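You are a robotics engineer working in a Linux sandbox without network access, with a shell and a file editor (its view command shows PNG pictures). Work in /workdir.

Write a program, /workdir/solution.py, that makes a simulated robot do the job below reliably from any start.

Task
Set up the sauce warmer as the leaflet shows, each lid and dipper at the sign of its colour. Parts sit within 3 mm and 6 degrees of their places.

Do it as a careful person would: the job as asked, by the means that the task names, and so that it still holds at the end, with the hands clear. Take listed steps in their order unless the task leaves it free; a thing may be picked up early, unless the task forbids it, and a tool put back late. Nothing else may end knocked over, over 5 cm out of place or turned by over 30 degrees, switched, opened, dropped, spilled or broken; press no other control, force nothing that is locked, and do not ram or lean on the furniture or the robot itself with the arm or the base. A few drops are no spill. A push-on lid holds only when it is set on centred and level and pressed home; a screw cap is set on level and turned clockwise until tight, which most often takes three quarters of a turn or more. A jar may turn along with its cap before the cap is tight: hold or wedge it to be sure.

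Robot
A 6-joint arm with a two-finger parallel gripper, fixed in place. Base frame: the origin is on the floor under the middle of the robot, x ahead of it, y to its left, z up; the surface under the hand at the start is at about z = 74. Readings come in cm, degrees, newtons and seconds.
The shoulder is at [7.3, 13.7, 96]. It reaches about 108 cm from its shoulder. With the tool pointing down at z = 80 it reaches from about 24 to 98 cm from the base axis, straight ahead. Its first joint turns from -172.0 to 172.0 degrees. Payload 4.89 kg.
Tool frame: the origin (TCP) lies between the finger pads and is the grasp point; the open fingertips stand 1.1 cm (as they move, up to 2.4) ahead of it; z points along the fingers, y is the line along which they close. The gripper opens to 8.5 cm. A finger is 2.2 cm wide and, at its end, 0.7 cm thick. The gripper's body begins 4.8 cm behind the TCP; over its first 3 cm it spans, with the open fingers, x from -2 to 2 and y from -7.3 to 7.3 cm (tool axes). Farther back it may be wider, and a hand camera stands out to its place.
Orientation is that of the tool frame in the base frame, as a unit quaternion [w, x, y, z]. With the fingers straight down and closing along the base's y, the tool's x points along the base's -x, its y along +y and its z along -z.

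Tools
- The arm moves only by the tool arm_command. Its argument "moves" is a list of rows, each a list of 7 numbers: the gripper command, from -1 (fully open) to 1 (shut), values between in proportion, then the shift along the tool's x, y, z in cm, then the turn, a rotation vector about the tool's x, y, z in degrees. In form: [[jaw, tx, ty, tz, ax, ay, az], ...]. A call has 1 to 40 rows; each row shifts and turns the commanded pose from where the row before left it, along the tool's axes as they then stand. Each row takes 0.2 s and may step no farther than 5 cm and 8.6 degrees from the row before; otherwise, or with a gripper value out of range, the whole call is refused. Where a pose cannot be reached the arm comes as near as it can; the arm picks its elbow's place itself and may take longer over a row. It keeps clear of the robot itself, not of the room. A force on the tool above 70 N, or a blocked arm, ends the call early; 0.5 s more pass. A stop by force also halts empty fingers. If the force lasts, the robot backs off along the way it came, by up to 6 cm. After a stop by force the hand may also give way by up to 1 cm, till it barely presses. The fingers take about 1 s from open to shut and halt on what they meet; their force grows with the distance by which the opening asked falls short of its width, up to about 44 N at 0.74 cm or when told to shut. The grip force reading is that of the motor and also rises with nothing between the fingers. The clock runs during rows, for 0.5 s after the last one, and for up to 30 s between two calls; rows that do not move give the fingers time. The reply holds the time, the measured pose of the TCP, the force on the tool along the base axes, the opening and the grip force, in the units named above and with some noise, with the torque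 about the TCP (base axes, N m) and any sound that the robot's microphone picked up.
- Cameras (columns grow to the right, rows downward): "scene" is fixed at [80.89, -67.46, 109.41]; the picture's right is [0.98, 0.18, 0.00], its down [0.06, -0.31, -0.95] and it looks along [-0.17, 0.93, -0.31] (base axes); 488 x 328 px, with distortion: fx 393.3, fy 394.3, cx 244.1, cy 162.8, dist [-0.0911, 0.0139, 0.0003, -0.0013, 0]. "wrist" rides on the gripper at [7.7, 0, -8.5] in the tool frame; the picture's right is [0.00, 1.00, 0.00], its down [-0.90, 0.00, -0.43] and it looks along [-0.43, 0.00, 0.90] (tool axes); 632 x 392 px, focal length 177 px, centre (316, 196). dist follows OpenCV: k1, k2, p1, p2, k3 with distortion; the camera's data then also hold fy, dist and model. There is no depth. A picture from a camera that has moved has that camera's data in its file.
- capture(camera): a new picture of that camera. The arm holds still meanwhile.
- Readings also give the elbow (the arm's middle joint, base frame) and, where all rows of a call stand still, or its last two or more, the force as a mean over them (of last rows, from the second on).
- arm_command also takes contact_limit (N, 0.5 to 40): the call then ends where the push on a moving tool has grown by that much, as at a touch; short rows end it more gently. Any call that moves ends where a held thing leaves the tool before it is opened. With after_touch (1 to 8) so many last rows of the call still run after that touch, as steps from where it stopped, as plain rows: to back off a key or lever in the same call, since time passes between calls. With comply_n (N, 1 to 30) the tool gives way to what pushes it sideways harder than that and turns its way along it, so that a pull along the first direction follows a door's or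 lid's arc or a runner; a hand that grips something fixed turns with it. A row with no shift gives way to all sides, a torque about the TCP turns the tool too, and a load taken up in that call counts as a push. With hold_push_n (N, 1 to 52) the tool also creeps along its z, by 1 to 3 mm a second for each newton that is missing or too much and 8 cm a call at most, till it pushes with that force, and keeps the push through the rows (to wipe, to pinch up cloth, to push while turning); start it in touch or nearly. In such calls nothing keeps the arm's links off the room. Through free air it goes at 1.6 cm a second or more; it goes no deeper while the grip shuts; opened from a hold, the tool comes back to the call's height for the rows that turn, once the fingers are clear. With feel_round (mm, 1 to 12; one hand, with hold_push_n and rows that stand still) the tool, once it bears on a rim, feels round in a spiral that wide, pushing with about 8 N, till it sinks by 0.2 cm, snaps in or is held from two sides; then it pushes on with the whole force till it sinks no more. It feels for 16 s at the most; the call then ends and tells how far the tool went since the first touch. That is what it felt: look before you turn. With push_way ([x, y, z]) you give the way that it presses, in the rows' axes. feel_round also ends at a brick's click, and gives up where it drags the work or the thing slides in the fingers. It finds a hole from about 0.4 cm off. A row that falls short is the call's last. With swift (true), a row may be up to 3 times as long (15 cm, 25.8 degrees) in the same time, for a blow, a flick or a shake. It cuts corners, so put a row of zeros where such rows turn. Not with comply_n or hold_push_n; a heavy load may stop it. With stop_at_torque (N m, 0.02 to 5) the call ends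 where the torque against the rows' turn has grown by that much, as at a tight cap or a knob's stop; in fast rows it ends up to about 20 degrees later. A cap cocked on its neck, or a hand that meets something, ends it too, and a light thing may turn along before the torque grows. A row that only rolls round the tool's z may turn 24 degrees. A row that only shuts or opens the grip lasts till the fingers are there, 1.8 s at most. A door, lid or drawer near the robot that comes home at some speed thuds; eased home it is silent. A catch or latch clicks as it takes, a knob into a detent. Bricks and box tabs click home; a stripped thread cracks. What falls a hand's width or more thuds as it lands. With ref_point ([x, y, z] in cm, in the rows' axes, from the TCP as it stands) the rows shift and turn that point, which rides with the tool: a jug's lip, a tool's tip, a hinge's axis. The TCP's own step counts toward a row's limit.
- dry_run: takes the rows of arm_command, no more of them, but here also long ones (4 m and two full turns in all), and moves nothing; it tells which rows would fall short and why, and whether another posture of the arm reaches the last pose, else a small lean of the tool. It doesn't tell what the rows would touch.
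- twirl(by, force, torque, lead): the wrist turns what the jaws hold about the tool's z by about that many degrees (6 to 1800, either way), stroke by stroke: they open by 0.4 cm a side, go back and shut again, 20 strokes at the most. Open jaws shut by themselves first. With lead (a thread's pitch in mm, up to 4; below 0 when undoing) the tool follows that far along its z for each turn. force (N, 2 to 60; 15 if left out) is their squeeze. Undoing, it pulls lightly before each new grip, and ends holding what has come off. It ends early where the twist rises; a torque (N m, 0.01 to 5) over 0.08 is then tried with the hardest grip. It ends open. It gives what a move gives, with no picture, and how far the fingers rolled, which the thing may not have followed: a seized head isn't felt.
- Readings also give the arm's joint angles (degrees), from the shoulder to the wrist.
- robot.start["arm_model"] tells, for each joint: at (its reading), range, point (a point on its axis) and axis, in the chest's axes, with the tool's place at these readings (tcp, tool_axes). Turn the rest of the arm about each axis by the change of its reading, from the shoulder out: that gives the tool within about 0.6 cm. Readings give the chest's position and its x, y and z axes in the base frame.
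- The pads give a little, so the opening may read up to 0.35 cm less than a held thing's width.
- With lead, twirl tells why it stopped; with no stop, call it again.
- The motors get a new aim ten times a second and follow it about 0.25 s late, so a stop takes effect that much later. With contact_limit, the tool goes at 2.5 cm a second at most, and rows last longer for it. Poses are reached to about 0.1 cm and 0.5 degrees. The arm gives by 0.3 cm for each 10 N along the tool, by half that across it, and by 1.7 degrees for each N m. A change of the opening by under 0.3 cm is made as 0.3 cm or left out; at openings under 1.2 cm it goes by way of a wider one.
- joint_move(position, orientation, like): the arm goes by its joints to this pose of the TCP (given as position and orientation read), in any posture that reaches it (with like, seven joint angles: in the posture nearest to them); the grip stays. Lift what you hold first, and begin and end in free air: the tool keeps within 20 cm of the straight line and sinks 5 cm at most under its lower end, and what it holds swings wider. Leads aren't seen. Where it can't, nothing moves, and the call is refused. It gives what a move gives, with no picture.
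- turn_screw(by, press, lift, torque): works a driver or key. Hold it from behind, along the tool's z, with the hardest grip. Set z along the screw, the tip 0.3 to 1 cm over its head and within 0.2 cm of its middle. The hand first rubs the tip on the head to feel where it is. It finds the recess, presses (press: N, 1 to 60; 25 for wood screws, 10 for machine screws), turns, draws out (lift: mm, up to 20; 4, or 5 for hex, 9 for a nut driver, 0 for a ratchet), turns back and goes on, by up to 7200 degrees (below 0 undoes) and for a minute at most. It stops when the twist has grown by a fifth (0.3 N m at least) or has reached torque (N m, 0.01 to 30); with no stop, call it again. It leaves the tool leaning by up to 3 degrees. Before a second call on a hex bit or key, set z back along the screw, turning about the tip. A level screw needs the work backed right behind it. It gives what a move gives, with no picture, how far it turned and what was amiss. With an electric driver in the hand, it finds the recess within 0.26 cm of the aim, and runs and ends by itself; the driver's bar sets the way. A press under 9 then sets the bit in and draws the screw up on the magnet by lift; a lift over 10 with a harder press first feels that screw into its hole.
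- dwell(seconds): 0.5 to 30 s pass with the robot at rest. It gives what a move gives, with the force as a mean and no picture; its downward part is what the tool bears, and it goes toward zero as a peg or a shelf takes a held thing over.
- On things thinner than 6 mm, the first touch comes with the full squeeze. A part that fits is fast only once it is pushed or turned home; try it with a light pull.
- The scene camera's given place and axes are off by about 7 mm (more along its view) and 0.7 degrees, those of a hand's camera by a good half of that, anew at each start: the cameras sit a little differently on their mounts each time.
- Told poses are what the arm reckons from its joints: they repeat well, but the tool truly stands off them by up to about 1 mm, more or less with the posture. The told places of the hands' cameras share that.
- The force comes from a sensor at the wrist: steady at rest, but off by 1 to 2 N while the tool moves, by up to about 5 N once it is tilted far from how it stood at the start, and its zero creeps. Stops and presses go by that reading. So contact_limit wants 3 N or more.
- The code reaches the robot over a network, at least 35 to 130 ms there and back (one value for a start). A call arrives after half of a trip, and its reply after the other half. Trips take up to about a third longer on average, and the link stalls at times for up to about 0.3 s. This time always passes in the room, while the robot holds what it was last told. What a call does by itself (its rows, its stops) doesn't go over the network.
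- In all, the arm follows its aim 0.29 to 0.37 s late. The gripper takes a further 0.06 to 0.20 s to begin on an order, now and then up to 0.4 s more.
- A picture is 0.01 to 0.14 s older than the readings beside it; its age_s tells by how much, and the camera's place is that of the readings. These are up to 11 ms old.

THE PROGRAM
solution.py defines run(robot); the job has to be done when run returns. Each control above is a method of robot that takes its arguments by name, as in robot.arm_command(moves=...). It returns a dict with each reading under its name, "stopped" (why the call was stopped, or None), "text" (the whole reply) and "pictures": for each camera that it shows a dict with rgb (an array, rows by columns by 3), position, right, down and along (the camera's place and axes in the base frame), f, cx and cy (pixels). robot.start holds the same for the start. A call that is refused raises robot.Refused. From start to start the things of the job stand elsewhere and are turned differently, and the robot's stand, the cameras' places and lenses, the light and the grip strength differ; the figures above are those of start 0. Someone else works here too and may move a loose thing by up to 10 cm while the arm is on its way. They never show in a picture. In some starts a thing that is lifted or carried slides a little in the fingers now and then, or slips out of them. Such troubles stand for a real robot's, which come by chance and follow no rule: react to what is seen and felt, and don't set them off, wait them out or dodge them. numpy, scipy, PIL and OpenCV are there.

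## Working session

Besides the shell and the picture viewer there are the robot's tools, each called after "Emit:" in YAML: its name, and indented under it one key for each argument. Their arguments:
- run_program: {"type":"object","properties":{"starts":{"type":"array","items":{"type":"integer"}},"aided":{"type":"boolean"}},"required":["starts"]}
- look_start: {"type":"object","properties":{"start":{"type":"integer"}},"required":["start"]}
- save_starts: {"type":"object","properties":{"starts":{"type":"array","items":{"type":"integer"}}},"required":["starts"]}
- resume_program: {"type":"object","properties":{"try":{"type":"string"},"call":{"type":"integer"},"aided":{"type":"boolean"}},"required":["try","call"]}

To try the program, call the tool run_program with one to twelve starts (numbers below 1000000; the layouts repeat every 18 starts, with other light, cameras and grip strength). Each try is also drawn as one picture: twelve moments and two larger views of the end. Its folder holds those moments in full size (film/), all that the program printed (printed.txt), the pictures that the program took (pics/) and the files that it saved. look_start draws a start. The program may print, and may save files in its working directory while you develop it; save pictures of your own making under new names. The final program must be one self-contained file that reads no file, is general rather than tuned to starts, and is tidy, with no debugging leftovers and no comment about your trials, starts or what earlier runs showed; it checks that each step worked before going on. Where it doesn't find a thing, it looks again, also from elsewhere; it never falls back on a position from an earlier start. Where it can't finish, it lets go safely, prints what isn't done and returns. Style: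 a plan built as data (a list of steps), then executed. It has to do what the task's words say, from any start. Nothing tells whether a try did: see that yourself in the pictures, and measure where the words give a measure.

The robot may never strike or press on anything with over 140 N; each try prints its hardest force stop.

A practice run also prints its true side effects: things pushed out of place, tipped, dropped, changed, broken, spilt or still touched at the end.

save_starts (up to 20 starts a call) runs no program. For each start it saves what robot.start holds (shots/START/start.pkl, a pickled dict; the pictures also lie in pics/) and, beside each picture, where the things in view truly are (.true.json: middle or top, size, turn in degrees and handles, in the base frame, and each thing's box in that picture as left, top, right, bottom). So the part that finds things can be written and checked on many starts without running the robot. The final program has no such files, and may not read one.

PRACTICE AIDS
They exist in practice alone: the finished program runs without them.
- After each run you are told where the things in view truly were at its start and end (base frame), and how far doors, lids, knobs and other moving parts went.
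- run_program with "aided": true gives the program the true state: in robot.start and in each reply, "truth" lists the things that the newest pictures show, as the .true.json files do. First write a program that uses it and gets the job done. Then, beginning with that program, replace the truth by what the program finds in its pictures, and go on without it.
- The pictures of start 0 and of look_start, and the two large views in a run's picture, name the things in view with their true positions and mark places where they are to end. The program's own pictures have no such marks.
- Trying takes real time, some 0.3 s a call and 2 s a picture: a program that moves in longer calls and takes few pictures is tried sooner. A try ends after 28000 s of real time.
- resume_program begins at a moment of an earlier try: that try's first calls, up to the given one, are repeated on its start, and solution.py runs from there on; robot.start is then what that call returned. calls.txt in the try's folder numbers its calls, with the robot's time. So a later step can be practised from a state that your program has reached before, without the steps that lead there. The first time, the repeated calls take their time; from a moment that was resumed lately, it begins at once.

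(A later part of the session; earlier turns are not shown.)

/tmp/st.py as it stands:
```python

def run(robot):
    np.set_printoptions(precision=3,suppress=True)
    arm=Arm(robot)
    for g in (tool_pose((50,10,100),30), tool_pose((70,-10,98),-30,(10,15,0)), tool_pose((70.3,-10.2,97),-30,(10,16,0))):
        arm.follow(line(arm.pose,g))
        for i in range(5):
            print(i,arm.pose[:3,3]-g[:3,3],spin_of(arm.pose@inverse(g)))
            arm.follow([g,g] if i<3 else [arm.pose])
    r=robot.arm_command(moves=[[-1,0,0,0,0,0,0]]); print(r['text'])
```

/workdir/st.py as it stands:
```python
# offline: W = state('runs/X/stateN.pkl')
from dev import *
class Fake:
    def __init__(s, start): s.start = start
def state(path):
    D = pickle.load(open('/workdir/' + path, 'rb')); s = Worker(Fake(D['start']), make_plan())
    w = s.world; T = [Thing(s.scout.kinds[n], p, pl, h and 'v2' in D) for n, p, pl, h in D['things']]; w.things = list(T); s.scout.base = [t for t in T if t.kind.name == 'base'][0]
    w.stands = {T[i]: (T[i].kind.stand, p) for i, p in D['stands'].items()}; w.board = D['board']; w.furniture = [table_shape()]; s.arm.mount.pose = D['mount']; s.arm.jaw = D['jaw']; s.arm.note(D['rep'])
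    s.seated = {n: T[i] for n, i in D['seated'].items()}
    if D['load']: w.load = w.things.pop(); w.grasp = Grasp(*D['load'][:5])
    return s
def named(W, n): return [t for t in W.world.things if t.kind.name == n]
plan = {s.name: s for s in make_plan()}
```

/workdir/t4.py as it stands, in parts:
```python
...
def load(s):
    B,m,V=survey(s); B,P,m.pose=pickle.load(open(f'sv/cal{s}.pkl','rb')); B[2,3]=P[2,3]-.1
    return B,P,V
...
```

```bash
cd /workdir; cat src/g_world.py
```

```text
# ---------------------------------------------------------------------------------- planning

AMPLE = 3.0         # clearances beyond this are not told apart
BACK_OFF = 6.0      # from here, along its axis, the tool goes straight in to a grasp
HOVER = 1.0         # a part is lined up this far over the mouth of its seat
TOUCH = 0.4         # the fingertips feel their way down from this high
LINK_RADIUS = 6.0
AWKWARD = 4.5       # from this cost of a transfer on, a detour is worth a thought
REGRASP = 1.2       # the cost of putting a part down and taking it anew


@dataclass(eq=False)
class Thing:
    kind: Kind
    pose: np.ndarray
    place: np.ndarray = None        # where it sits in the frame of the warmer's base, once it does
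    lost: bool = False              # it is no longer at its pose

    @property
    def middle(self):
        return moved(self.pose, self.kind.shape.middle)


@dataclass(frozen=True, eq=False)
class Transfer:
    """A part's pose and its goal, each turned as suits the grasp."""
    cost: float
    thing: Thing
    grasp: Grasp
    source: np.ndarray
    goal: np.ndarray


def raised(pose, by):
    return shift(0, 0, by) @ pose


def way_in(pose, grasp):
    """The corners of the tool's way to a grasp of a part at a pose."""
    tool = pose @ grasp.first
    beside = tool @ shift(grasp.sidle, 0, 0)
    return [beside @ shift(0, 0, -BACK_OFF), beside, tool]


def lowest(shape, pose):
    return moved(pose, shape.outline)[:, 2].min()


def way_out(shape, pose, grasp):
    """The corners of the tool's way as it lifts a part."""
    if grasp.wedging:
        return [*(pose @ tool for tool in grasp.wedging[1:]), raised(pose @ grasp.tool, 5)]
    arc = [nudged(pose, turn=k / 6 * swing(pose[:3, 2], Z)) for k in range(1, 7) if grasp.rearing]
    arc = [raised(stage, lowest(shape, pose) + 0.2 - lowest(shape, stage)) @ grasp.tool for stage in arc]
    return arc + [raised(arc[-1] if arc else pose @ grasp.tool, by) for by in (2, 4)]


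def clearance(balls, bodies):
    """The least distance from balls (rows of x, y, z, radius) to (shape, pose) bodies."""
    least = AMPLE
    low, high = (balls[:, :3] - balls[:, 3:]).min(0), (balls[:, :3] + balls[:, 3:]).max(0)
    for shape, pose in bodies:
        middle = moved(pose, shape.middle)
        if norm(middle - np.clip(middle, low, high)) < shape.radius + least:
            local = (balls[:, :3] - pose[:3, 3]) @ pose[:3, :3]
            near = np.maximum(shape.bounds[0] - local, local - shape.bounds[1]).max(1) < least + balls[:, 3]
            if near.any():
                least = min(least, (shape.distance(local[near]) - balls[near, 3]).min())
    return least


def risk(room):
    """The cost of working with some clearance."""
    return 5 * ramp(room, 1.3, 0) ** 2 if room > 0.12 else np.inf


def placed(balls, poses):
    return np.vstack([np.c_[moved(pose, balls[:, :3]), balls[:, 3]] for pose in poses])


class World:
    """What stands where, and the grasps and routes that keep clear of it."""

    def __init__(self, links):
        self.links, self.things, self.stands = links, [], {}
        self.board = shift(0, 0, TABLE_HEIGHT + BOARD_THICKNESS)
        self.furniture = []
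        self.load = self.grasp = None       # the thing in the hand, which is not among the things
        self.shunned = []                   # tool poses at which the present step has failed
        self.pedestal = blocks((0, 0, 34, 27, 0, 80), (6, 0, 17, 17, 80, 104))

    def bodies(self, *but):
        return [(thing.kind.shape, thing.pose) for thing in self.things
                if thing not in but and not thing.lost] + [*self.stands.values()]

    def obstacles(self, *but):
        """All that the hand could hit; the robot's own pedestal comes last."""
        return [*self.bodies(*but), *((shape, self.board) for shape in self.furniture),
                (self.pedestal, np.eye(4))]

    @property
    def carried(self):
        """The shape in the hand and its pose in the tool's frame, if there is one."""
        return self.load and (self.load.kind.shape, inverse(self.grasp.tool))

    def riders(self, thing):
        """The things that go along when one moves."""
        return [other for other in self.things if thing.kind.name == "base" and other.place is not None]

    def relocate(self, thing, pose):
        change = pose @ inverse(thing.pose)
        for other in [thing, *self.riders(thing)]:
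            other.pose = change @ other.pose
        if thing.kind.name == "leaflet":
            self.stands[thing] = thing.kind.stand, pose

    def hand_clearance(self, poses, opening, bodies, load=None):
        """The clearance of the hand, of a (shape, pose) load in it and of the arm at tool poses."""
        solved = [self.links.solve(pose) for pose in poses]
        if min(room for room, _, _ in solved) < 0:
            return -1.0
        balls = hand_balls(round(opening, 1))
        if load:
            balls = np.vstack([balls, np.insert(moved(load[1], load[0].outline), 3, 0.1, axis=1)])
        links = np.insert(np.vstack([points for _, _, points in solved]), 3, LINK_RADIUS, axis=1)
        return min(clearance(placed(balls, poses), bodies), clearance(links, bodies[:-1]))

    def hidden(self, thing, pose, grasp):
        """How much of the lower end of a held part the hand and other things hide from the camera."""
        outline, tool = thing.kind.shape.outline, pose @ grasp.tool
        eye = moved(tool, CAMERA_IN_TOOL[:3, 3])
        points = moved(pose, outline[outline[:, 2] < 3.5][::3])
        hidden = np.zeros(len(points), bool)
        for shape, at in [(hand_shape(grasp.width), tool), *self.bodies(thing)]:
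            if norm(moved(at, shape.middle) - pose[:3, 3]) < shape.radius + 15:
                hidden |= shape.hides(moved(inverse(at), points), moved(inverse(at), eye))
        return hidden.mean()

    def cheapest(self, poses, grasp, rate, near, limit):
        """(cost, pose) for the pose of a part at which a grasp is best, or None."""
        roll_now, ranked, best = self.links.solve(near)[1], [], None
        for pose in poses:
            tool = pose @ grasp.tool
            lean = angle_between(tool[:3, 2], -Z)
            room, roll, _ = self.links.solve(tool) if lean < 70 else (0, 0, 0)
            if room > 0:
                failures = sum(offset < 5 and turn < 25 for offset, turn in map(gap, self.shunned, itertools.repeat(tool)))
                ranked.append((lean / 50 + ramp(room, 4, 0) + abs(roll - roll_now) / 500 + failures, pose))
        for cost, pose in sorted(ranked, key=lambda pair: pair[0]):
            if cost >= limit:
                break
            cost += rate(pose)
            if cost < limit:
                limit, best = cost, (cost, pose)
        return best

    def pick_clearance(self, thing, grasp, pose):
        own, (far, beside, tool) = [(thing.kind.shape, pose)], way_in(pose, grasp)
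        way = [tool, beside, beside @ shift(0, 0, -2), beside @ shift(0, 0, -4), far]
        balls = hand_balls(round(grasp.opening, 1))
        if (placed(balls, [tool])[:, 2].min() + grasp.grounded < self.board[2, 3] - BOARD_THICKNESS
                or clearance(placed(balls, way), own) < min(0.15, (grasp.opening - grasp.width) / 4)):
            return -1.0
        out, obstacles = way_out(thing.kind.shape, pose, grasp), self.obstacles(thing)
        ways = [*way, self.above(far, far[2, 3] + 4)], [*out, raised(out[-1], 3)]
        return min(self.hand_clearance([raised(tool, TOUCH * grasp.grounded) for tool in tools], opening, obstacles)
                   for tools, opening in zip(ways, (grasp.opening, grasp.width)))

    def place_clearance(self, thing, grasp, goal):
        tool = raised(goal @ grasp.tool, thing.kind.drop)
        way = [tool @ shift(0, 0, -by) for by in (0, 2, 4, BACK_OFF)] + [raised(tool, by) for by in (2, 5, 9)]
        allowance = 1.0 if thing.kind.drop else 0.0     # these fingertips end just over the plate
        return min(self.hand_clearance(way[:1], grasp.opening, self.obstacles(thing)) * (1 + 5 * allowance),
                   self.hand_clearance(way[1:], grasp.opening, self.obstacles(thing)))

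    def best_source(self, thing, grasp, source, near, limit):
        return self.cheapest(thing.kind.equivalents(source), grasp,
                             lambda pose: risk(self.pick_clearance(thing, grasp, pose)), near, limit)

    def best_goal(self, thing, grasp, goals, near, limit=np.inf):
        def rate(goal):
            cost = risk(self.place_clearance(thing, grasp, goal))
            return cost if cost > limit else cost + 4 * ramp(
                self.hidden(thing, raised(goal, thing.kind.entry + HOVER / 2), grasp), 0.35, 0.9)
        return self.cheapest(goals, grasp, rate, near, limit)

    def transfer(self, thing, source, goals, near, limit=np.inf):
        """The best way to take a part from a pose to one of some others, or None."""
        best, lying = None, abs(source[2, 2]) < 0.5
        for grasp in sorted(thing.kind.grasps, key=lambda grasp: grasp.cost):
            usable = goals and grasp.cost < limit and (lying or grasp.wedging or not grasp.grounded)
            pick = usable and self.best_source(thing, grasp, source, near, limit - grasp.cost)
            put = pick and self.best_goal(thing, grasp, goals, pick[1] @ grasp.tool, limit - grasp.cost - pick[0])
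            if put:
                limit = grasp.cost + pick[0] + put[0]
                best = Transfer(limit, thing, grasp, pick[1], put[1])
        return best

    def free_spots(self, thing):
        """Places on the board with room round them, those in easy reach first."""
        spots, bodies = [], self.bodies(thing)
        for x, y in itertools.product(range(-39, 40, 3), range(-12, 13, 2)):
            spot = self.board @ shift(x, y, 0)
            room = min(10, *(BOARD_SIZE / 2 + 2 - np.abs([x, y])),
                       *(shape.distance(moved(inverse(pose), [spot[:3, 3] + Z]))[0] for shape, pose in bodies))
            spots.append((abs(norm((spot[:3, 3] - self.links.shoulder)[:2]) - 55) / 8 - room, spot))
        chosen = []
        for _, spot in sorted(spots, key=lambda pair: pair[0]):
            if len(chosen) < 4 and all(gap(spot, other)[0] > 10 for other in chosen):
                chosen.append(spot)
        return chosen

    def resting_poses(self, thing, turn, spot):
        """Poses, headed every way, in which a part can lie at a spot without touching anything."""
        shape, pose = thing.kind.shape, spin(turn)
        pose = shift(-moved(pose, shape.middle) * (1, 1, 0) - lowest(shape, pose) * Z) @ pose
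        poses = [spot @ spin(yaw * Z) @ pose for yaw in range(0, 360, 20)]
        return [pose for pose in poses
                if clearance(np.insert(moved(pose, shape.outline), 3, 0, axis=1), self.bodies(thing)) > 1.5
                and (abs(moved(inverse(self.board) @ pose, shape.outline)[:, :2]) < BOARD_SIZE / 2 - 1).all()]

    def stand_up(self, thing, source, spot, near, limit):
        """The best transfer that leaves a part upright at a spot, or None."""
        goals = self.resting_poses(thing, 0 * X, spot) if thing.kind.steady else []
        return self.transfer(thing, source, goals, near, limit)

    def lying_poses(self, thing, spot):
        """Poses in which a fallen part can be laid at a spot; one that can roll stays rolled as it is."""
        turns = [spin_of(thing.pose)] if thing.kind.symmetry == 1 else thing.kind.tumbles
        return [pose for turn in turns if thing.pose[2, 2] < 0.9 for pose in self.resting_poses(thing, turn, spot)]

    def next_move(self, things, goals, near):
        """The transfer of one of some parts to a goal or, if that is awkward, to a free spot; or None.

        There the part is stood up or, if it has fallen, only laid as suits the grasp after that.
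        A way by several moves costs what the worst of them does.
        """
        best, limit = None, np.inf
        for thing in things:
            if transfer := self.transfer(thing, thing.pose, goals, near, limit):
                best, limit = transfer, transfer.cost
        stops = [(thing, spot) for thing in things if limit > AWKWARD for spot in self.free_spots(thing)]
        for thing, spot in stops:
            if transfer := self.stand_up(thing, thing.pose, spot, near, limit - REGRASP):
                then = self.transfer(thing, transfer.goal, goals, near)
                cost = max(transfer.cost, then.cost if then else 2 * AWKWARD) + REGRASP
                best, limit = (transfer, cost) if cost < limit else (best, limit)
        for rank, (thing, spot) in enumerate(stops):
            for rest in self.lying_poses(thing, spot) if limit > 2 * AWKWARD or not rank else []:
                most = limit - 2 * REGRASP
                then = self.transfer(thing, rest, goals, near, most) or self.stand_up(thing, rest, spot, near, most)
                if transfer := then and self.transfer(thing, thing.pose, [raised(then.source, 2 * TOUCH)], near, most):
                    best, limit = transfer, max(transfer.cost, then.cost) + 2 * REGRASP
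        return best

    def traverse(self, start, goal, bulge):
        """Poses a row apart, on a line or (with a bulge) on an arc round the shoulder.

        The wrist turns the way in which its last joint has room.
        """
        ends = np.array([start[:3, 3], goal[:3, 3]]) - self.links.shoulder
        bearings, radii = np.degrees(np.arctan2(ends[:, 1], ends[:, 0])), norm(ends[:, :2])
        (yaw, lean), (last_yaw, last_lean) = yaw_and_lean(start), yaw_and_lean(goal)
        turn = bearings[1] - bearings[0] - (self.links.solve(goal)[1] - self.links.solve(start)[1])
        turn += wrapped(last_yaw - yaw - turn)
        length = norm(ends[1] - ends[0]) * (1.3 if bulge else 1) + 2 * abs(bulge)
        count = int(max(length / 3.5, (abs(turn) + norm(last_lean - lean)) / 7.5)) + 1
        poses = []
        for part in np.arange(1, count + 1) / count:
            mix = np.array([1 - part, part])
            radius = mix @ radii + bulge * np.sin(np.pi * part)
            at = moved(spin(mix @ bearings * Z), (radius, 0, mix @ ends[:, 2])) if bulge else mix @ ends
            poses.append(tool_pose(at + self.links.shoulder, yaw + part * turn, mix @ [lean, last_lean]))
        return poses

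    def above(self, pose, height):
        """A tool pose straight over one or back along its axis, as near to a height as can be reached."""
        rise = height - pose[2, 3]
        options = (option for by in [rise, *np.arange(rise - 1, 0, -1), 0]
                   for option in (raised(pose, by), pose @ shift(0, 0, by / pose[2, 2])))
        return next((option for option in options if self.links.solve(option)[0] > 0), pose)

    def routes(self, start, goal, opening, bodies, load=None):
        """Lists of poses that lead over everything to a goal; a load stays as low as is safe."""
        margin, floor = (2.0, min(start[2, 3], goal[2, 3])) if load else (2.5, max(start[2, 3], goal[2, 3]))

        def least_height(pose, low):
            return next((height for height in np.arange(low, floor + 38, 1.5) if self.hand_clearance(
                [self.above(pose, height)], opening, bodies, load) > margin), np.inf)
        for rise, bulge in itertools.product((0, 5, 12, 20), (0, 1, 10, -10)):
            poses = [start, *self.traverse(start, goal, bulge)]
            lows = np.maximum(floor + rise, [start[2, 3], *[0] * (len(poses) - 2), goal[2, 3]])
            least = np.array([*map(least_height, poses, lows)])
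            if np.isfinite(least).all():
                apart = abs(np.subtract.outer(*[np.arange(len(poses))] * 2))
                heights = (least - 2.5 * np.maximum(apart - 1, 0)).max(1)
                heights = np.minimum(np.maximum.accumulate(heights), np.maximum.accumulate(heights[::-1])[::-1])
                across = [*map(self.above, poses, heights)]
                across[1:] = [pose for a, b in itertools.pairwise(across) for pose in line(a, b, 4.6)]
                if all(self.hand_clearance(across[k:k + 4], opening, bodies, load) > 0.7 * margin
                       for k in range(0, len(across), 4)):
                    yield [*line(start, across[0]), *across, *line(across[-1], goal), goal]
```

```bash
cd /workdir; cat src/h_scout.py src/p_plan.py src/r_run.py
```

```text
def travel(arm, world, goal, then=()):
    """Takes the hand, and what it holds, by a clear route to a pose from which it can go on to others."""
    routes = world.routes(arm.pose, goal, arm.opening, world.obstacles(), world.carried)
    route = next((route for route in itertools.islice(routes, 8) if arm.can_follow(route, then)), None)
    if route is None:
        raise Trouble("there is no clear route")
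    if not arm.follow(route):
        raise Trouble(f"the arm was stopped on its way: {arm.stopped}")


# ----------------------------------------------------------------------------------- looking

RESTING = (0.1, 0.1, 0.03, 0.5, 0.5, 1.5)         # how a thing may have moved on what it rests on
PERCHES = (-1.0, 0.0, 1.6, 2.6, 10.3, 11.1)       # heights of the table, the board and the warmer's parts


class Scout:
    """Looks for things with the hand camera, and keeps the world's account of them true."""

    def __init__(self, arm, world):
        self.arm, self.world, self.kinds, self.base = arm, world, make_kinds(), None

    def look_at(self, spot, distance, turn=0, lean=0):
        """The view down on a point in the board's frame, in a list that is empty if none can be had."""
        world, arm = self.world, self.arm
        target, yaw = moved(world.board, spot), heading(world.board) + 90 + turn
        outward = cross(unit((target - arm.links.shoulder) * (1, 1, 0)), Z)
        for back, tilt in itertools.product((0, 6, 12), (0, 10, -10, 20, -20, 30, -30, 40, 50)):
            pose = tool_pose(target, yaw, tilt * outward - lean * spin(yaw * Z)[:3, 1])
            pose = pose @ shift(-2, 0, -CAMERA_IN_TOOL[2, 3] - distance - back)
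            if world.hand_clearance([pose], arm.opening, world.obstacles(), world.carried) > 2.7:
                with contextlib.suppress(Trouble):
                    travel(arm, world, pose)
                    view = arm.look()
                    view.carried = [(world.carried[0], arm.pose @ world.carried[1])] if world.load else []
                    return [view]
        return []

    def survey(self, xs, ys, distance=32):
        """Views down on a grid of points in the board's frame."""
        return [view for row, y in enumerate(ys) for x in xs[::(-1) ** row]
                for view in self.look_at((x, y, 0), distance)]

    def find_board(self):
        """Finds the board from high up, turning to either side until it shows; gives the views."""
        world, shape, views = self.world, board_shape(), []
        ahead = np.degrees(np.arctan2(self.arm.pose[1, 3], self.arm.pose[0, 3]))
        for bearing in ahead + np.array([0, 30, -30, 60, -60, 90, -90]):
            for reach in (48, 56, 64):
                with contextlib.suppress(Trouble):
                    travel(self.arm, world, tool_pose(spin(bearing * Z)[:3, :3] @ (reach, 0, TABLE_HEIGHT + 48),
                                                      bearing))
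                    views.append(self.arm.look())
                    break
            if len(views) >= 3:
                sweep = Sweep(views, world.board, (-60, -110), (120, 110), 1.0)
                for guess in sweep.guesses(shape, [spin(yaw * Z) for yaw in range(0, 180, 2)], 1):
                    found = fitted(shape, guess, views, give=(5, 5, 0.1, 0.1, 0.1, 5), reaches=(6, 4, 3, 2))
                    if found.support > 0.1:
                        pose = found.pose
                        world.board = pose if pose[:2, 1] @ pose[:2, 3] > 0 else pose @ spin(180 * Z)
                        world.furniture = [table_shape()]
                        return views
        raise Trouble("the board is not to be seen")

    def find_base(self, views):
        """Finds the warmer's base, and on it how the camera truly sits; gives the near views."""
        world, kind = self.world, self.kinds["base"]
        for shifted in (0, 8, -8):
            if shifted:
                views += self.survey((shifted - 15, shifted + 15), (shifted, 0), 38)
            found = search(Sweep(views, world.board, (-45, -25), (45, 30), 0.4), kind, kind.rests, 1, [], [])
            if found:
                x, y, _ = moved(inverse(world.board), found[0].pose[:3, 3])
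                near = [view for turn, lean in ((0, -8), (-60, 15), (-120, 15), (0, 25), (60, 15), (120, 15))
                        for view in self.look_at((x, y - 1.5, DECK), 24, turn, lean)]
                pose = calibrate(self.arm.mount, kind.shape, found[0].pose, near + views)
                if match(kind.shape, pose, near).support > 0.5:
                    self.base = Thing(kind, pose)
                    world.things.append(self.base)
                    return near
                self.arm.mount.pose = np.eye(4)
        raise Trouble("the warmer's base is not to be seen")

    def note(self, sweep, kind, count):
        """Adds up to count parts of a kind, standing or else lying, to the world; tells how many."""
        world, others = self.world, self.world.bodies()
        stands = [(kind.stand, np.eye(4))] if kind.stand else []
        found = search(sweep, kind, kind.rests, count, others, others, stands)
        if len(found) < count and not stands:
            found = search(sweep, kind, kind.rests + kind.falls, count, others, others)
        for candidate in found:
            world.things.append(Thing(kind, candidate.pose))
            if stands:
                world.stands[world.things[-1]] = kind.stand, candidate.pose
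        return len(found)

    def find_all(self, wanted):
        """Finds the board, the base, the leaflet and the parts, whose kinds wanted counts."""
        world, board = self.world, board_shape()
        high = self.find_board()
        views = self.survey((-36, -12, 12, 36), (-11, 12))
        views += self.find_base(views)[1::2]
        world.board = fit(board, world.board, views, world.bodies(), give=(3, 3, 0.5, 0.1, 0.1, 3),
                          reaches=(6, 4, 3, 2, 1.5))
        world.board[2, 3] = self.base.pose[2, 3] - 0.1
        missing = wanted + collections.Counter(["leaflet"])
        for margin in (0, 10, 20):
            if margin:
                views += self.survey((-40 - margin, -20, 0, 20, 40 + margin), (-18, margin / 2 + 8), 30 + margin)
            sweep = Sweep(views, world.board, (-56 - margin, -22), (56 + margin, 38 + margin))
            coarse = Sweep(views + high, world.board, (-50, 10), (50, 70), 0.5)
            for name, kind in self.kinds.items():
                if missing[name]:
                    missing[name] -= self.note(coarse if name == "leaflet" else sweep, kind, missing[name])
            if not missing.total():
                return
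        raise Trouble("not to be seen: " + ", ".join(missing.elements()))

    def candidates(self, thing, sweep, enough):
        """Matches for a lost thing, the best first. If none has enough support, it may lie on others."""
        world, kind, riders = self.world, thing.kind, self.world.riders(thing)
        others = [*world.bodies(*riders), (world.furniture[0], world.board)]
        twins = [(shape, pose) for shape, pose in others if shape is kind.shape]
        along = [(rider.kind.shape, inverse(thing.pose) @ rider.pose) for rider in riders]
        found = [fit_at_rest(kind.shape, thing.pose, sweep.views, world.bodies(), (0.4, 0.4, 0.3))]
        for rests in kind.rests + kind.falls, [(turn, PERCHES) for turn in kind.slants()]:
            if max(candidate.support for candidate in found) < enough:
                found += search(sweep, kind, rests, 2, others, twins, along)
        return sorted((candidate for candidate in found if candidate.support > SURE and candidate.shown > 0.3),
                      key=lambda candidate: -candidate.support * candidate.shown ** 0.2)

    def sweep_round(self, thing, views, reach, cell):
        x, y, _ = moved(inverse(self.world.board), thing.middle)
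        reach += thing.kind.shape.radius
        return Sweep(views[:], self.world.board, (x - reach, max(y - reach, -24)), (x + reach, y + reach),
                     cell * (2 if thing.kind.shape.radius > 20 else 1))

    def examine(self, thing, pose, views):
        """Looks from near by for a thing at about a pose, and notes it as it shows; adds to the views."""
        world, shape = self.world, thing.kind.shape
        world.relocate(thing, pose)
        thing.lost = False
        spot = moved(inverse(world.board), thing.middle)
        near = [view for turn in (0, -100, 100) for view in self.look_at(spot, 17 + shape.radius, turn, 15)]
        views += near
        thing.lost = True
        for found in self.candidates(thing, self.sweep_round(thing, near or views, 3, 0.2), 0.7)[:1]:
            world.relocate(thing, right_way_up(found.pose, near or views) if "sign" in thing.kind.name else found.pose)
            thing.lost = False

    def find_again(self, thing):
        """Looks for a lost thing round where it was, then farther off, and for what it may have upset."""
        world, views, last = self.world, [], thing.pose
        x, y, _ = moved(inverse(world.board), thing.middle)
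        if thing.kind.name == "leaflet":
            world.stands.pop(thing, None)
        for spread, distance in ((7, 29), (15, 33), (30, 38)):
            views += self.survey((x - spread, x + spread), np.clip((y - spread, y + spread), -20, 24), distance)
            for candidate in self.candidates(thing, self.sweep_round(thing, views, 1.5 * spread + 6, 0.25), 0.47)[:2]:
                self.examine(thing, candidate.pose, views)
                if not thing.lost:
                    for other in world.things:
                        other.lost |= other is not thing and other.place is None and self.has_left(other, views)
                    return
            world.relocate(thing, last)
        raise Trouble(f"the {thing.kind.name} is not to be seen any more")

    def refit(self, thing, views, give=RESTING):
        """Fits a thing to views near its known pose. False if they show that it is not there."""
        shape = thing.kind.shape
        found = fitted(shape, thing.pose, views, self.world.bodies(thing), give=give, reaches=(3, 2, 1.5, 1.2))
        there = found.support > SURE and norm(moved(found.pose, shape.middle) - thing.middle) < 0.6
        if there:
            self.world.relocate(thing, found.pose)
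        return there or found.shown < 0.08

    def has_left(self, thing, views):
        """Whether views show a thing's spot well, and the thing not on it."""
        shape, others = thing.kind.shape, self.world.bodies(thing)
        views = [view for view in views if norm(thing.middle - view.eye) < 30 + shape.radius]
        if thing.lost or not views:
            return False
        found = fitted(shape, thing.pose, views, others, give=RESTING, reaches=(3, 1.5))
        return found.shown > 0.25 and found.edges + 0.15 * found.colours < 0.3

    def confirm(self, thing, view):
        """Makes sure that a thing and the loose ones round it are where they were."""
        gone = [] if self.refit(thing, [view]) else [thing]
        gone += [other for other in self.world.things
                 if other is not thing and other.place is None and self.has_left(other, [view])]
        if gone:
            raise Missing(gone)


# -------------------------------------------------------------------------------------- plan

@dataclass(frozen=True, eq=False)
class Step:
    """One part to put in its place, given in the frame of the warmer's base."""
    name: str
    kind: str
    place: np.ndarray
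    onto: tuple = ()        # the steps whose parts carry this one; without any, the base does
    over: tuple = ()        # other steps whose parts it covers


def make_plan():
    """The leaflet's steps. Seen from the signs, its colours run yellow, green, red."""
    places = (("left", -PITCH, "yellow"), ("middle", 0, "green"), ("right", PITCH, "red"))
    plate_top = DECK + PANEL_HEIGHT + PLATE_THICKNESS
    pot_top = plate_top + RIM_THICKNESS
    return [
        *(Step(f"{side} candle", "candle", shift(x, CANDLE_Y, DECK)) for side, x, _ in places),
        Step("left panel", "panel", shift(-PANEL_X, CANDLE_Y, DECK)),
        Step("right panel", "panel", shift(PANEL_X, CANDLE_Y, DECK)),
        Step("top plate", "plate", shift(0, CANDLE_Y, DECK + PANEL_HEIGHT), ("left panel", "right panel"),
             tuple(f"{side} candle" for side, _, _ in places)),
        *(Step(f"{side} pot", "pot", shift(x, CANDLE_Y, pot_top - POT_HEIGHT), ("top plate",))
          for side, x, _ in places),
        *(Step(f"{colour} lid", f"{colour} lid", shift(x, CANDLE_Y, pot_top - LID_PLUG), (f"{side} pot",))
          for side, x, colour in places),
        *(Step(f"{colour} dipper", f"{colour} dipper", shift(x, DIPPER_Y, DECK)) for _, x, colour in places),
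        *(Step(f"{colour} sign", f"{colour} sign", shift(x, SIGN_Y, DECK)) for _, x, colour in places)]


def run(robot):
    plan = make_plan()
    worker = Worker(robot, plan)
    try:
        worker.scout.find_all(collections.Counter(step.kind for step in plan))
        worker.build()
    except (Trouble, robot.Refused) as error:
        print("giving up:", error)
    worker.withdraw()
    undone = [step.name for step in worker.undone()]
    print("not done: " + ", ".join(undone) if undone else "the warmer is set up")
```

```bash
cd /workdir; cat src/m_worker.py; cat src/x_debug.py
```

```text
# ---------------------------------------------------------------------------------- handling

SQUEEZE = 0.8       # the fingers are told to close this much farther than the part is wide
ATTEMPTS = 10
TOLERANCE = (0.35, 6.0)     # a part seen farther off its place is taken and put in again


class Worker:
    """Carries out the steps of a plan."""

    def __init__(self, robot, plan):
        self.arm, self.plan = Arm(robot), plan
        self.world = World(self.arm.links)
        self.scout = Scout(self.arm, self.world)
        self.seated = {}        # step's name: the thing that was put there

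    def go_to_work(self, ready, *then):
        """Takes the hand to where it is ready to go on to some poses; a retry will shun the last of them."""
        self.world.shunned.append(then[-1])
        travel(self.arm, self.world, ready, then)

    def tool_for(self, pose, over=0.0):
        """The tool's pose that holds the load some way over a pose."""
        return raised(pose @ self.world.grasp.tool, over)

    def holds(self):
        """Whether something keeps the fingers from closing as far as they are told to."""
        return self.arm.opening > max(self.world.grasp.width - SQUEEZE, 0) + 0.15

    def pick(self, transfer):
        """Goes to a part, looks at it from near by, grips it and lifts it."""
        arm, world, thing, grasp = self.arm, self.world, transfer.thing, transfer.grasp
        thing.pose = transfer.source
        arm.set_opening(grasp.opening)
        far, beside, tool = way_in(thing.pose, grasp)
        self.go_to_work(far, beside, *way_out(thing.kind.shape, thing.pose, grasp)[::-1], thing.pose @ grasp.tool)
        self.scout.confirm(thing, arm.look())
        far, beside, tool = way_in(thing.pose, grasp)
        over = TOUCH * grasp.grounded
        if not arm.glide((raised(far, over), 0.5), (raised(beside, over), 0.4), (raised(tool, over), 0.3),
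                         contact_limit=8):
            arm.glide((far, 1))
            raise Missing([thing], "the fingers met something")
        if grasp.grounded:
            arm.glide((raised(tool, -0.8), 0.1), contact_limit=3)
        arm.set_opening(grasp.width - SQUEEZE)
        world.things.remove(thing)
        world.load, world.grasp = thing, grasp
        thing.place = None
        if not self.holds() or arm.opening > grasp.width + 0.4:
            self.release()
            raise Missing([thing], "the fingers did not close on it as they should")
        arm.glide(*[(pose, 0.5) for pose in way_out(thing.kind.shape, thing.pose, grasp)])
        self.check_hold(fresh=True)

    def glance(self):
        world = self.world
        if not self.holds():
            raise Trouble("it slipped out of the fingers")
        return Glance(world.grasp.profile or world.load.kind.shape, self.arm.look(), self.arm.pose, world.bodies())

    def check_hold(self, fresh=False):
        """Sees how the part now sits in the fingers; gives the view.

        The edges behind a part can mislead, so a slide counts only if a second view bears it out.
        """
        arm, world = self.arm, self.world
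        held, glance = world.carried[1], self.glance()
        if world.grasp.wedging:
            held = glance.fit(held, give=(0.5, 0.5, 0.5, 5, 5, 5), reaches=(10, 8, 6, 4, 3, 2, 1.5, 1.2))
        else:
            held = glance.fit(held, (0.1, 0.07, 0.02, 1.5, 1.5, 1.5)) if fresh else held
            first, slides = glance, glance.slides(held)
            if likeliest_hold(held, slides, [first]) is not held:
                arm.glide((raised(arm.pose, 1.5), 0.5))
                glance = self.glance()
                held = likeliest_hold(held, slides + glance.slides(held), [first, glance])
        if glance.match(held).edges < 0.15 < glance.match(held).shown * len(glance.shape.points) / 200:
            raise BadHold("it is not to be seen in the fingers")
        world.grasp = dataclasses.replace(world.grasp, tool=inverse(held))
        glance.view.carried = [(world.load.kind.shape, arm.pose @ held)]
        return glance.view

    def release(self):
        """Opens the fingers and draws the hand back."""
        arm, world = self.arm, self.world
        world.load.pose = arm.pose @ inverse(world.grasp.tool)
        world.things.append(world.load)
        world.load = None
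        arm.set_opening(world.grasp.opening)
        arm.glide((arm.pose @ shift(0, 0, -2), 0.4), (arm.pose @ shift(0, 0, -BACK_OFF), 1.5))

    def seat(self, step):
        """The step's place, shifted and turned as far as the parts that carry it force it off."""
        base, pose = self.scout.base.pose, self.scout.base.pose @ step.place
        due, found = [], []
        for carrier in map(self.seated.get, step.onto):
            anchor = np.clip((inverse(carrier.place) @ step.place)[:3, 3], *carrier.kind.shape.bounds)
            due.append(moved(base @ carrier.place, anchor) * (1, 1, 0))
            found.append(moved(carrier.pose, anchor) * (1, 1, 0))
        if not due:
            return pose
        off = np.mean(found, 0) - np.mean(due, 0)
        return nudged(pose, unit(off) * max(norm(off) - self.scout.kinds[step.kind].play, 0),
                      swing(due[-1] - due[0], found[-1] - found[0]))

    def choose_goal(self, goals):
        best = self.world.best_goal(self.world.load, self.world.grasp, goals, self.arm.pose)
        if best is None:
            raise BadHold("as it is held, it cannot be put down there")
        return best[1]

    def aim(self, step, turned):
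        """The part's goal, as a view shows both the part and its seat."""
        view = self.check_hold()
        self.scout.confirm(self.scout.base, view)
        for name in step.onto:
            self.scout.refit(self.seated[name], [view])
        return self.seat(step) @ turned

    def line_up(self, step, turned):
        """Brings the part just over its seat; gives its goal."""
        kind = self.world.load.kind
        self.arm.glide((self.tool_for(self.aim(step, turned), kind.entry + HOVER / 2), 0.5))
        goal = self.aim(step, turned)
        foot = kind.shape.outline[kind.shape.outline[:, 2] < 0.01]
        self.arm.settle(self.tool_for(goal, kind.entry + HOVER / 2), moved(self.world.carried[1], foot))
        return goal

    def lower(self, goal):
        """Lowers the part until it touches, or as far as the fingers have room."""
        depth = (self.tool_for(goal, self.world.load.kind.drop or -0.4) - self.arm.pose)[2, 3]
        self.arm.glide((raised(self.arm.pose, depth), 0.12), contact_limit=4)

    def is_home(self, goal):
        """Whether the part in the hand is down in its seat, by the arm's own reckoning."""
        kind = self.world.load.kind
        x, y, z = (self.arm.pose @ self.world.carried[1] - goal)[:3, 3]
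        return np.hypot(x, y) < 0.4 and -0.5 < z - kind.drop < min(0.55 * kind.entry, 0.45)

    def insert(self, step):
        """Carries the part to the step's place, lowers it into its seat and lets it go."""
        arm, thing, kind = self.arm, self.world.load, self.world.load.kind
        goal = self.choose_goal(kind.equivalents(self.seat(step)))
        turned = inverse(self.seat(step)) @ goal
        self.go_to_work(self.tool_for(goal, kind.entry + 2 * HOVER), self.tool_for(goal))
        for attempt in range(4):
            goal = self.line_up(step, turned)
            self.lower(goal)
            if attempt and not self.is_home(goal):
                arm.follow([arm.pose] * 3, hold_push_n=8, feel_round=3, push_way=(-Z @ arm.pose[:3, :3]).tolist())
                self.check_hold()
            elif not (arm.stopped or kind.drop):
                self.check_hold()
            if self.is_home(goal):
                self.release()
                thing.pose, thing.place, self.seated[step.name] = goal, step.place @ turned, thing
                self.world.shunned.clear()
                return
            arm.glide((raised(arm.pose, (self.tool_for(goal, kind.entry + HOVER) - arm.pose)[2, 3]), 0.3))
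        raise BadHold("it does not go into its seat")

    def set_down(self, goal):
        """Carries the part to a free spot, lowers it until it touches and leaves it there."""
        arm, thing = self.arm, self.world.load
        self.go_to_work(self.tool_for(goal, 2 * HOVER), self.tool_for(goal))
        with contextlib.suppress(BadHold):
            self.check_hold()
        arm.glide((self.tool_for(goal, HOVER), 0.5), (self.tool_for(goal, -HOVER), 0.12), contact_limit=4)
        self.release()
        self.scout.examine(thing, thing.pose, [])
        if thing.lost:
            raise Missing([thing], "it did not stay as it was put down")

    def put_aside(self):
        """Leaves the part in the hand at a free spot, upright if it can be."""
        world, thing = self.world, self.world.load
        for turn, spot in itertools.product([0 * X, *thing.kind.tumbles], world.free_spots(thing)):
            best = world.best_goal(thing, world.grasp, world.resting_poses(thing, turn, spot), self.arm.pose)
            if best:
                return self.set_down(best[1])
        raise Trouble("there is no spot to put it down")

    def is_in_place(self, thing):
        off, middle = inverse(self.scout.base.pose @ thing.place) @ thing.pose, thing.kind.shape.middle
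        turn = norm(spin_of(off)) if thing.kind.symmetry else angle_between(off[:3, 2], Z)
        return norm(moved(off, middle) - middle) < TOLERANCE[0] and turn < TOLERANCE[1]

    def check_seat(self, thing, views):
        """A part counts as seated only while views, or in doubt nearer ones, show it in its place."""
        if not (self.scout.refit(thing, views, (0.1, 0.1, 0.05, 1, 1, 3)) and self.is_in_place(thing)):
            self.scout.examine(thing, thing.pose, [])
        if not self.is_in_place(thing):
            thing.place = None

    def is_done(self, step):
        thing = self.seated.get(step.name)
        return thing is not None and thing.place is not None and not thing.lost

    def fetch(self, step):
        """Picks up a part for the step or, if no grasp would bring it there well, moves it to where one will."""
        world, kind, near = self.world, self.scout.kinds[step.kind], self.arm.pose
        things = [self.seated[step.name]] if step.name in self.seated else [
            thing for thing in world.things if thing.kind is kind and thing not in self.seated.values()]
        goals = kind.equivalents(self.seat(step))
        transfer = world.next_move(things, goals, near)
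        if transfer is None:
            raise Missing(things, "no grasp is clear")
        self.pick(transfer)
        if not any(transfer.goal is goal for goal in goals):
            self.set_down(transfer.goal)

    def attempt(self, step):
        if self.world.load:
            self.check_hold()
        else:
            self.fetch(step)
        if self.world.load:
            self.insert(step)
            view = self.arm.look()
            self.scout.refit(self.scout.base, [view])
            self.check_seat(self.seated[step.name], [view])

    def inspect(self):
        """Looks at the warmer from all round, and checks every part that is not under another."""
        scout, spot = self.scout, moved(inverse(self.world.board), self.scout.base.middle)
        views = [view for turn in (0, -60, -120, 180, 120, 60) for view in scout.look_at(spot, 27, turn, 25)]
        scout.refit(scout.base, views)
        done = list(filter(self.is_done, self.plan))
        for step in done:
            if not any(step.name in other.onto + other.over for other in done):
                self.check_seat(self.seated[step.name], views)

    def recover(self, trouble):
        """Gets rid of a bad hold, and finds again what is no longer where it was."""
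        world, load = self.world, self.world.load
        for thing in getattr(trouble, "things", []):
            thing.lost = True
        if load and not self.holds():
            self.release()
            load.lost = True
            self.scout.find_again(load)
            self.inspect()
        elif load and isinstance(trouble, BadHold) and not world.grasp.wedging:
            self.put_aside()
        for thing in world.things * 2:
            if thing.lost:
                self.scout.find_again(thing)
                if thing.place is not None and not self.is_in_place(thing):
                    thing.place = None

    def undone(self):
        return list(itertools.filterfalse(self.is_done, self.plan))

    def build(self):
        """Does the steps in their order, going back to any whose part has left its place."""
        attempts, step, trouble = collections.Counter(), self.plan[0], None
        while self.undone() and attempts[step] < ATTEMPTS:
            try:
                self.recover(trouble)
                trouble = None
                if self.undone():
                    step = step if self.world.load else self.undone()[0]
                    self.attempt(step)
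                if not self.undone():
                    self.inspect()
            except Trouble as error:
                print(f"{step.name}: {error}")
                trouble = error
            attempts[step] += 1

    def withdraw(self):
        """Leaves what is still in the hand on the board, and takes the hand up and clear."""
        with contextlib.suppress(Trouble):
            if self.world.load and self.holds():
                self.put_aside()
        if not self.world.load or not self.holds():
            self.arm.set_opening(FULL_OPENING)
        rise = max(self.world.board[2, 3] + 30 - self.arm.pose[2, 3], 0)
        self.arm.glide((self.world.above(self.arm.pose, self.arm.pose[2, 3] + rise), 3))




# ---- development only
import pickle, time, os, sys, traceback
np.set_printoptions(precision=2, suppress=True, linewidth=200)
_L = open('log.txt', 'w', buffering=1); _S = dict(n=0, W=None, step='', fits=[], calls=0, done=[], troubles=0)
_RES = open('/workdir/resume.txt').read().strip() if os.path.exists('/workdir/resume.txt') else None
_MAXT = int(open('/workdir/maxtrouble.txt').read()) if os.path.exists('/workdir/maxtrouble.txt') else 999
def LOG(*a): print(f"[{_S['calls']}]", *a, file=_L)
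_KEYS = 'clock,position,orientation,ft_force,mean force,wrist_torque,gripper_width,grip_force,joint angles,elbow,joints allow a turn about the tool\'s z of,chest position,chest axes'.split(',')
class _Robot:
    def __init__(s, r, start): s.r = r; s.start = start; s.Refused = r.Refused
    def __getattr__(s, n):
        def f(**k):
            rep = getattr(s.r, n)(**k); _S['calls'] += 1
            if isinstance(rep, dict) and rep.get('truth'): _S['truth'] = rep['truth']
            if n == 'arm_command':
                _S['rep'] = rep; extra = [l for l in rep['text'].strip().split('\n') if l.split(':')[0] not in _KEYS and not l.startswith('stopped')]
                if extra or rep['stopped'] and 'as much as was asked' not in rep['stopped']: LOG('   CMD', {a: b for a, b in k.items() if a != 'moves'}, rep['stopped'], '|', extra)
            if n == 'dry_run' and 'fall short' in rep['text']: LOG('   DRY', rep['text'][:100])
            return rep
        return f
_look = Arm.look
def look(s):
    v = _look(s); v.n = _S['calls']; v.opening = s.opening; v.tool = s.pose; return v
Arm.look = look
def rel(a, b, shape):
    d = inverse(a) @ b; return f"{moved(d, shape.middle) - shape.middle} {spin_of(d).round(1)}"
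def keep(tag, thing, views, before, pose=None):
    W = _S['W']; _S['fits'].append(dict(tag=tag, step=_S['step'], kind=thing.kind.name, before=before, pose=(thing.pose if pose is None else pose).copy(), views=[(v.n, v.opening, v.tool) for v in views], mount=W.arm.mount.pose, board=W.world.board, place=thing.place,
        carried=[(W.world.load.kind.name, p) for _, p in views[0].carried if W.world.load and thing is not W.world.load],
        others=[(t.kind.name, t.pose.copy()) for t in W.world.things if t is not thing], stands=[(t.kind.name, p) for t, (_, p) in W.world.stands.items()]))
def wrap(cls, name):
    def deco(g):
        f = getattr(cls, name); setattr(cls, name, lambda s, *a, **k: g(f, s, *a, **k))
    return deco
def mm(m): return f'e{m.edges:.2f} c{m.colours:.1f} s{m.shown:.1f}'
@wrap(Scout, 'refit')
def _(f, s, thing, views, *a, **k):
    b = thing.pose.copy(); r = f(s, thing, views, *a, **k); m = match(thing.kind.shape, thing.pose, views, s.world.bodies(thing))
    keep('refit', thing, views, b)
    if not r or gap(b, thing.pose)[0] > .1 or m.support < .45: LOG('  refit', thing.kind.name, r, mm(m), rel(b, thing.pose, thing.kind.shape))
    return r
@wrap(Scout, 'has_left')
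def _(f, s, thing, views):
    r = f(s, thing, views)
    if r: LOG('  LEFT', thing.kind.name, mm(match(thing.kind.shape, thing.pose, views, s.world.bodies(thing)))); keep('left', thing, views, thing.pose)
    return r
@wrap(Worker, 'check_hold')
def _(f, s, **k):
    b = s.arm.pose @ s.world.carried[1]; v = f(s, **k); t = s.world.load; c, v.carried = v.carried, []; p = c[0][1]; m = match(s.world.grasp.profile or t.kind.shape, p, [v], s.world.bodies()); keep('hold', t, [v], b, p); v.carried = c
    R = s.arm.pose[:3, :3]; g = gap(p, b); t.pose = p
    LOG('  hold' if g[0] < (.25 if k or s.world.grasp.wedging else .001) and g[1] < 3 else '  SLID', f'w{s.arm.opening:.2f}', mm(m), (p - b)[:3, 3] @ R, (spin_of(p @ inverse(b)) @ R).round(1), truly(t)); return v
_lh = likeliest_hold
def likeliest_hold(held, slides, glances):
    r = _lh(held, slides, glances)
    if len(glances) > 1 and r is held: LOG('  no slide after all')
    return r
@wrap(Worker, 'pick')
def _(f, s, T):
    g = T.grasp; a, b = T.source @ g.tool, T.goal @ g.tool
    LOG(f"{_S['step']}: pick at {moved(inverse(s.world.board), T.thing.middle).round(1)} tilt {angle_between(T.source[:3,2],Z):.0f} cost {T.cost:.1f} w{g.width} lean {angle_between(a[:3,2],-Z):.0f}/{angle_between(b[:3,2],-Z):.0f} clr {s.world.pick_clearance(T.thing,g,T.source):.1f}/{s.world.place_clearance(T.thing,g,T.goal):.1f} hid {s.world.hidden(T.thing, raised(T.goal, T.thing.kind.entry + .5), g):.1f}")
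    return f(s, T)
@wrap(Worker, 'is_home')
def _(f, s, goal):
    r = f(s, goal); LOG('  home', r, (s.arm.pose @ s.world.carried[1] - goal)[:3, 3] @ s.scout.base.pose[:3, :3], 'stopped' if s.arm.stopped else 'no stop'); return r
def truly(t):
    T = [u for u in _S.get('truth', []) if all(w in u['name'] for w in t.kind.name.split())]
    if not T: return ''
    u = min(T, key=lambda u: norm(u['centre'] - t.middle)); R = _S['W'].scout.base.pose[:3, :3]; B = [b for b in _S['truth'] if 'base' in b['name']]
    if B: _S['tb'] = shift(*B[0]['centre'][:2], B[0]['foot_top_z'][0]) @ spin(B[0]['yaw'] * Z)
    return f"| true {(u['centre'] - t.middle) @ R} tilt {u['tilt']}" + (f" inbase {(u['centre'] - _S['tb'][:3, 3]) @ spin(heading(_S['W'].scout.base.pose) * Z)[:3, :3]}" if 'tb' in _S and t.place is not None else '')
@wrap(Worker, 'check_seat')
def _(f, s, t, views):
    p = t.place; f(s, t, views); q, t.place = t.place, p
    LOG('  SITS', t.kind.name, q is not None and not t.lost, rel(s.scout.base.pose @ p, t.pose, t.kind.shape), truly(t)); t.place = q
@wrap(Scout, 'examine')
def _(f, s, t, pose, views):
    n = len(views); f(s, t, pose, views); keep('exam', t, views[n:] or views, pose); LOG('  examine', t.kind.name, not t.lost, mm(match(t.kind.shape, t.pose, views[n:] or views, s.world.bodies(t))), rel(pose, t.pose, t.kind.shape), truly(t))
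def dump(s):
    w = s.world; T = w.things + ([w.load] if w.load else [])
    pickle.dump(dict(things=[(t.kind.name, t.pose, t.place, t.lost) for t in T], stands={T.index(t): p for t, (_, p) in w.stands.items()}, board=w.board, mount=s.arm.mount.pose, jaw=s.arm.jaw,
        seated={n: T.index(t) for n, t in s.seated.items()}, calls=_S['calls'], start={k: v for k, v in s.arm.robot.start.items() if k != 'pictures'}, rep={k: v for k, v in _S['rep'].items() if k != 'pictures'},
        v2=1, load=w.load and (w.grasp.tool, w.grasp.width, w.grasp.cost, w.grasp.sidle, w.grasp.wedging, w.grasp.grounded, w.grasp.rearing, w.grasp.profile is not None)), open(f"state{_S['calls']}.pkl", 'wb'))
def restore(s, D):
    w = s.world; T = [Thing(s.scout.kinds[n], p, pl, h and 'v2' in D) for n, p, pl, h in D['things']]; w.things = list(T); s.scout.base = [t for t in T if t.kind.name == 'base'][0]
    w.stands = {T[i]: (T[i].kind.stand, p) for i, p in D['stands'].items()}; w.board = D['board']; w.furniture = [table_shape()]; s.arm.mount.pose = D['mount']; s.arm.jaw = D['jaw']; s.arm.note(D['rep'])
    s.seated = {n: T[i] for n, i in D['seated'].items()}; _S['calls'] = D['calls']; _S['rep'] = D['rep']
    if D['load']: w.load = w.things.pop(); w.grasp = Grasp(*D['load'][:7], panel_shape(False) if D['load'][7] else None)
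@wrap(Worker, 'attempt')
def _(f, s, step):
    dump(s); _S['step'] = step.name; return f(s, step)
@wrap(Worker, 'recover')
def _(f, s, tr):
    if tr: LOG(' TROUBLE', tr, moved(inverse(s.world.board), s.arm.pose[:3, 3]).round(1)); _S['troubles'] += 1
    if _S['troubles'] > _MAXT: raise KeyboardInterrupt
    return f(s, tr)
@wrap(Worker, '__init__')
def _(f, s, *a):
    _S['W'] = s; return f(s, *a)
@wrap(Scout, 'find_again')
def _(f, s, t, *a):
    b = t.middle; r = f(s, t, *a); LOG('  found again', t.kind.name, moved(inverse(s.world.board), b).round(1), '->', moved(inverse(s.world.board), t.middle).round(1), f'tilt {angle_between(t.pose[:3,2],Z):.0f}'); return r
@wrap(Scout, 'find_all')
def _(f, s, w):
    if _RES: return restore(_S['W'], pickle.load(open('/workdir/' + _RES, 'rb')))
    r = f(s, w); LOG('board', s.world.board[:3, 3], round(heading(s.world.board), 1), 'mount', s.arm.mount.pose[:3, 3], spin_of(s.arm.mount.pose), 'base', s.base.pose[:3, 3], spin_of(spin(-heading(s.base.pose) * Z) @ s.base.pose)); return r
_search = search
def search(sweep, kind, rests, count, *a, **k):
    t = time.process_time(); r = _search(sweep, kind, rests, count, *a, **k)
    if len(r) < count or min(x.support for x in r) < .45 or _S['step']: LOG('  search', kind.name, len(rests), [mm(x) for x in r], f'{time.process_time()-t:.0f}s')
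    return r
_run = run
def run(robot):
    t = time.time()
    try: _run(_Robot(robot, pickle.load(open('/workdir/' + _RES, 'rb'))['start'] if _RES else robot.start))
    except KeyboardInterrupt: LOG('too many troubles')
    except Exception: LOG(traceback.format_exc()); raise
    finally:
        pickle.dump(_S['fits'], open('fits.pkl', 'wb')); LOG('END', f'{time.time()-t:.0f}s real, cpu {time.process_time():.0f}s, clock', _S['rep'].get('clock'))
```

```bash
cd /workdir; cat ed.py; cat t22.py; cat dev.py | head -60; python3 - <<'E'
import json,glob
for f in sorted(glob.glob('shots/0/pics/*wrist*.true.json'))[:1]+sorted(glob.glob('shots/0/*.true.json'))[:1]:
    print(f)
    for t in json.load(open(f)): print({k:v for k,v in t.items() if k in('name','foot_top_z','tilt')})
E
ls shots/0 shots/0/* | head -20
```

```text
def sub(path, a, b, n=1):
    path = '/workdir/src/' + [f for f in sorted(__import__('os').listdir('/workdir/src')) if f.startswith(path)][0]
    s = open(path).read(); assert s.count(a) >= 1, (path, a); assert n == 0 or s.count(a) == 1, ('ambiguous', path, a); open(path, 'w').write(s.replace(a, b))
from st import *
from t4 import load, errors
for s in map(int,sys.argv[1:]):
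    start=pickle.load(open(f'shots/{s}/start.pkl','rb')); W=Worker(Fake(start),make_plan()); w=W.world; sc=W.scout
    B,P,V=load(s); S=V['survey']+V['cal'][1::2]; t00=time.time(); w.board=B; w.furniture=[table_shape()]; sc.base=Thing(sc.kinds['base'],P); w.things=[sc.base]
    missing=collections.Counter(st.kind for st in W.plan)+collections.Counter(['leaflet'])
    sweep=Sweep(S,B,(-56,-22),(56,38)); coarse=Sweep(S+V['high'],B,(-50,10),(50,70),.5); line=''
    for name,kind in sc.kinds.items():
        if missing[name]:
            n=sc.note(coarse if name=='leaflet' else sweep,kind,missing[name]); missing[name]-=n
            for t in w.things[len(w.things)-n:]:
                m=match(kind.shape,t.pose,S,w.bodies(t)); e=errors(s,name,kind,t.pose,B) if name!='leaflet' else (0,'')
                if e[0]>.4 or m.support<.45: line+=f' |{name} {m.support:.2f} {e[1]}'
    print(s,f'{time.time()-t00:.0f}s',list(missing.elements()),line,flush=True); pickle.dump([(t.kind.name,t.pose) for t in w.things[1:]],open(f'sv/found{s}.pkl','wb'))
import glob,pickle,sys,json,time
for f in sorted(glob.glob('/workdir/src/[a-s]_*.py')): exec(compile(open(f).read(),f,'exec'))
np.set_printoptions(precision=2,suppress=True,linewidth=160)
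def loadpic(base):
    j=json.load(open(base+'.json')); j['rgb']=cv2.imread(base+'.png')[:,:,::-1].copy(); return j
def truth(s):
    T=[]
    for c in ('scene','wrist'):
        for t in json.load(open(f'/workdir/shots/{s%18}/pics/000_{c}.true.json'))['things']:
            if not any(u['centre']==t['centre'] for u in T): T.append(t)
    return T
def true_board(s):
    t=[t for t in truth(s) if t['name'].startswith('red sambal')][0]
    g=[t for t in truth(s) if t['name'].startswith('yellow dhal')][0]
    return shift(*t['centre'][:2],75)@spin(t['yaw']*Z)@shift(-20,12.5,0)
def overlay(v,bodies,s=4,pad=12,size=None,crop=True):
    uv=np.vstack([v.project(moved(pose,v.edges_of(shape,pose,[])[0]))[0] for shape,pose in bodies])
    if crop and len(uv): l,t_=np.maximum(uv.min(0)-pad,0).astype(int); r,b=(uv.max(0)+pad).astype(int)
    else: l=t_=0; r=b=1000
    im=v.rgb[t_:b,l:r,::-1]
    if size: s=min(size[0]/im.shape[1],size[1]/im.shape[0])
    im=cv2.resize((255*(im/255.)**.7).astype(np.uint8),None,fx=s,fy=s,interpolation=cv2.INTER_CUBIC)
    for u in uv: cv2.circle(im,tuple(int(x) for x in ((u-[l,t_]+.5)*s-.5).round()),1 if s>2.6 else 0,(255,0,255),-1)
    if size:
        o=np.zeros((size[1],size[0],3),np.uint8); h,w=im[:size[1],:size[0]].shape[:2]; o[:h,:w]=im[:h,:w]; im=o
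    return im
def grid(ims,cols,out='/workdir/v/a.png'):
    ims=list(ims)
    while len(ims)%cols: ims.append(ims[0]*0)
    cv2.imwrite(out,np.vstack([np.hstack(ims[i:i+cols]) for i in range(0,len(ims),cols)]))
def survey(s):
    d=pickle.load(open(f'/workdir/sv/{s}.pkl','rb')); m=Mount()
    return d['B'],m,{tag:[View(p,w,m) for t,p,w in d['out'] if t==tag] for tag in ('high','survey','cal')}
shots/0/pics/000_wrist.true.json
shots/0/start.pkl

shots/0:
pics
start.pkl

shots/0/pics:
000_scene.json
000_scene.png
000_scene.true.json
000_wrist.json
000_wrist.png
000_wrist.true.jsonTraceback (most recent call last):
  File "<stdin>", line 4, in <module>
AttributeError: 'str' object has no attribute 'items'
```

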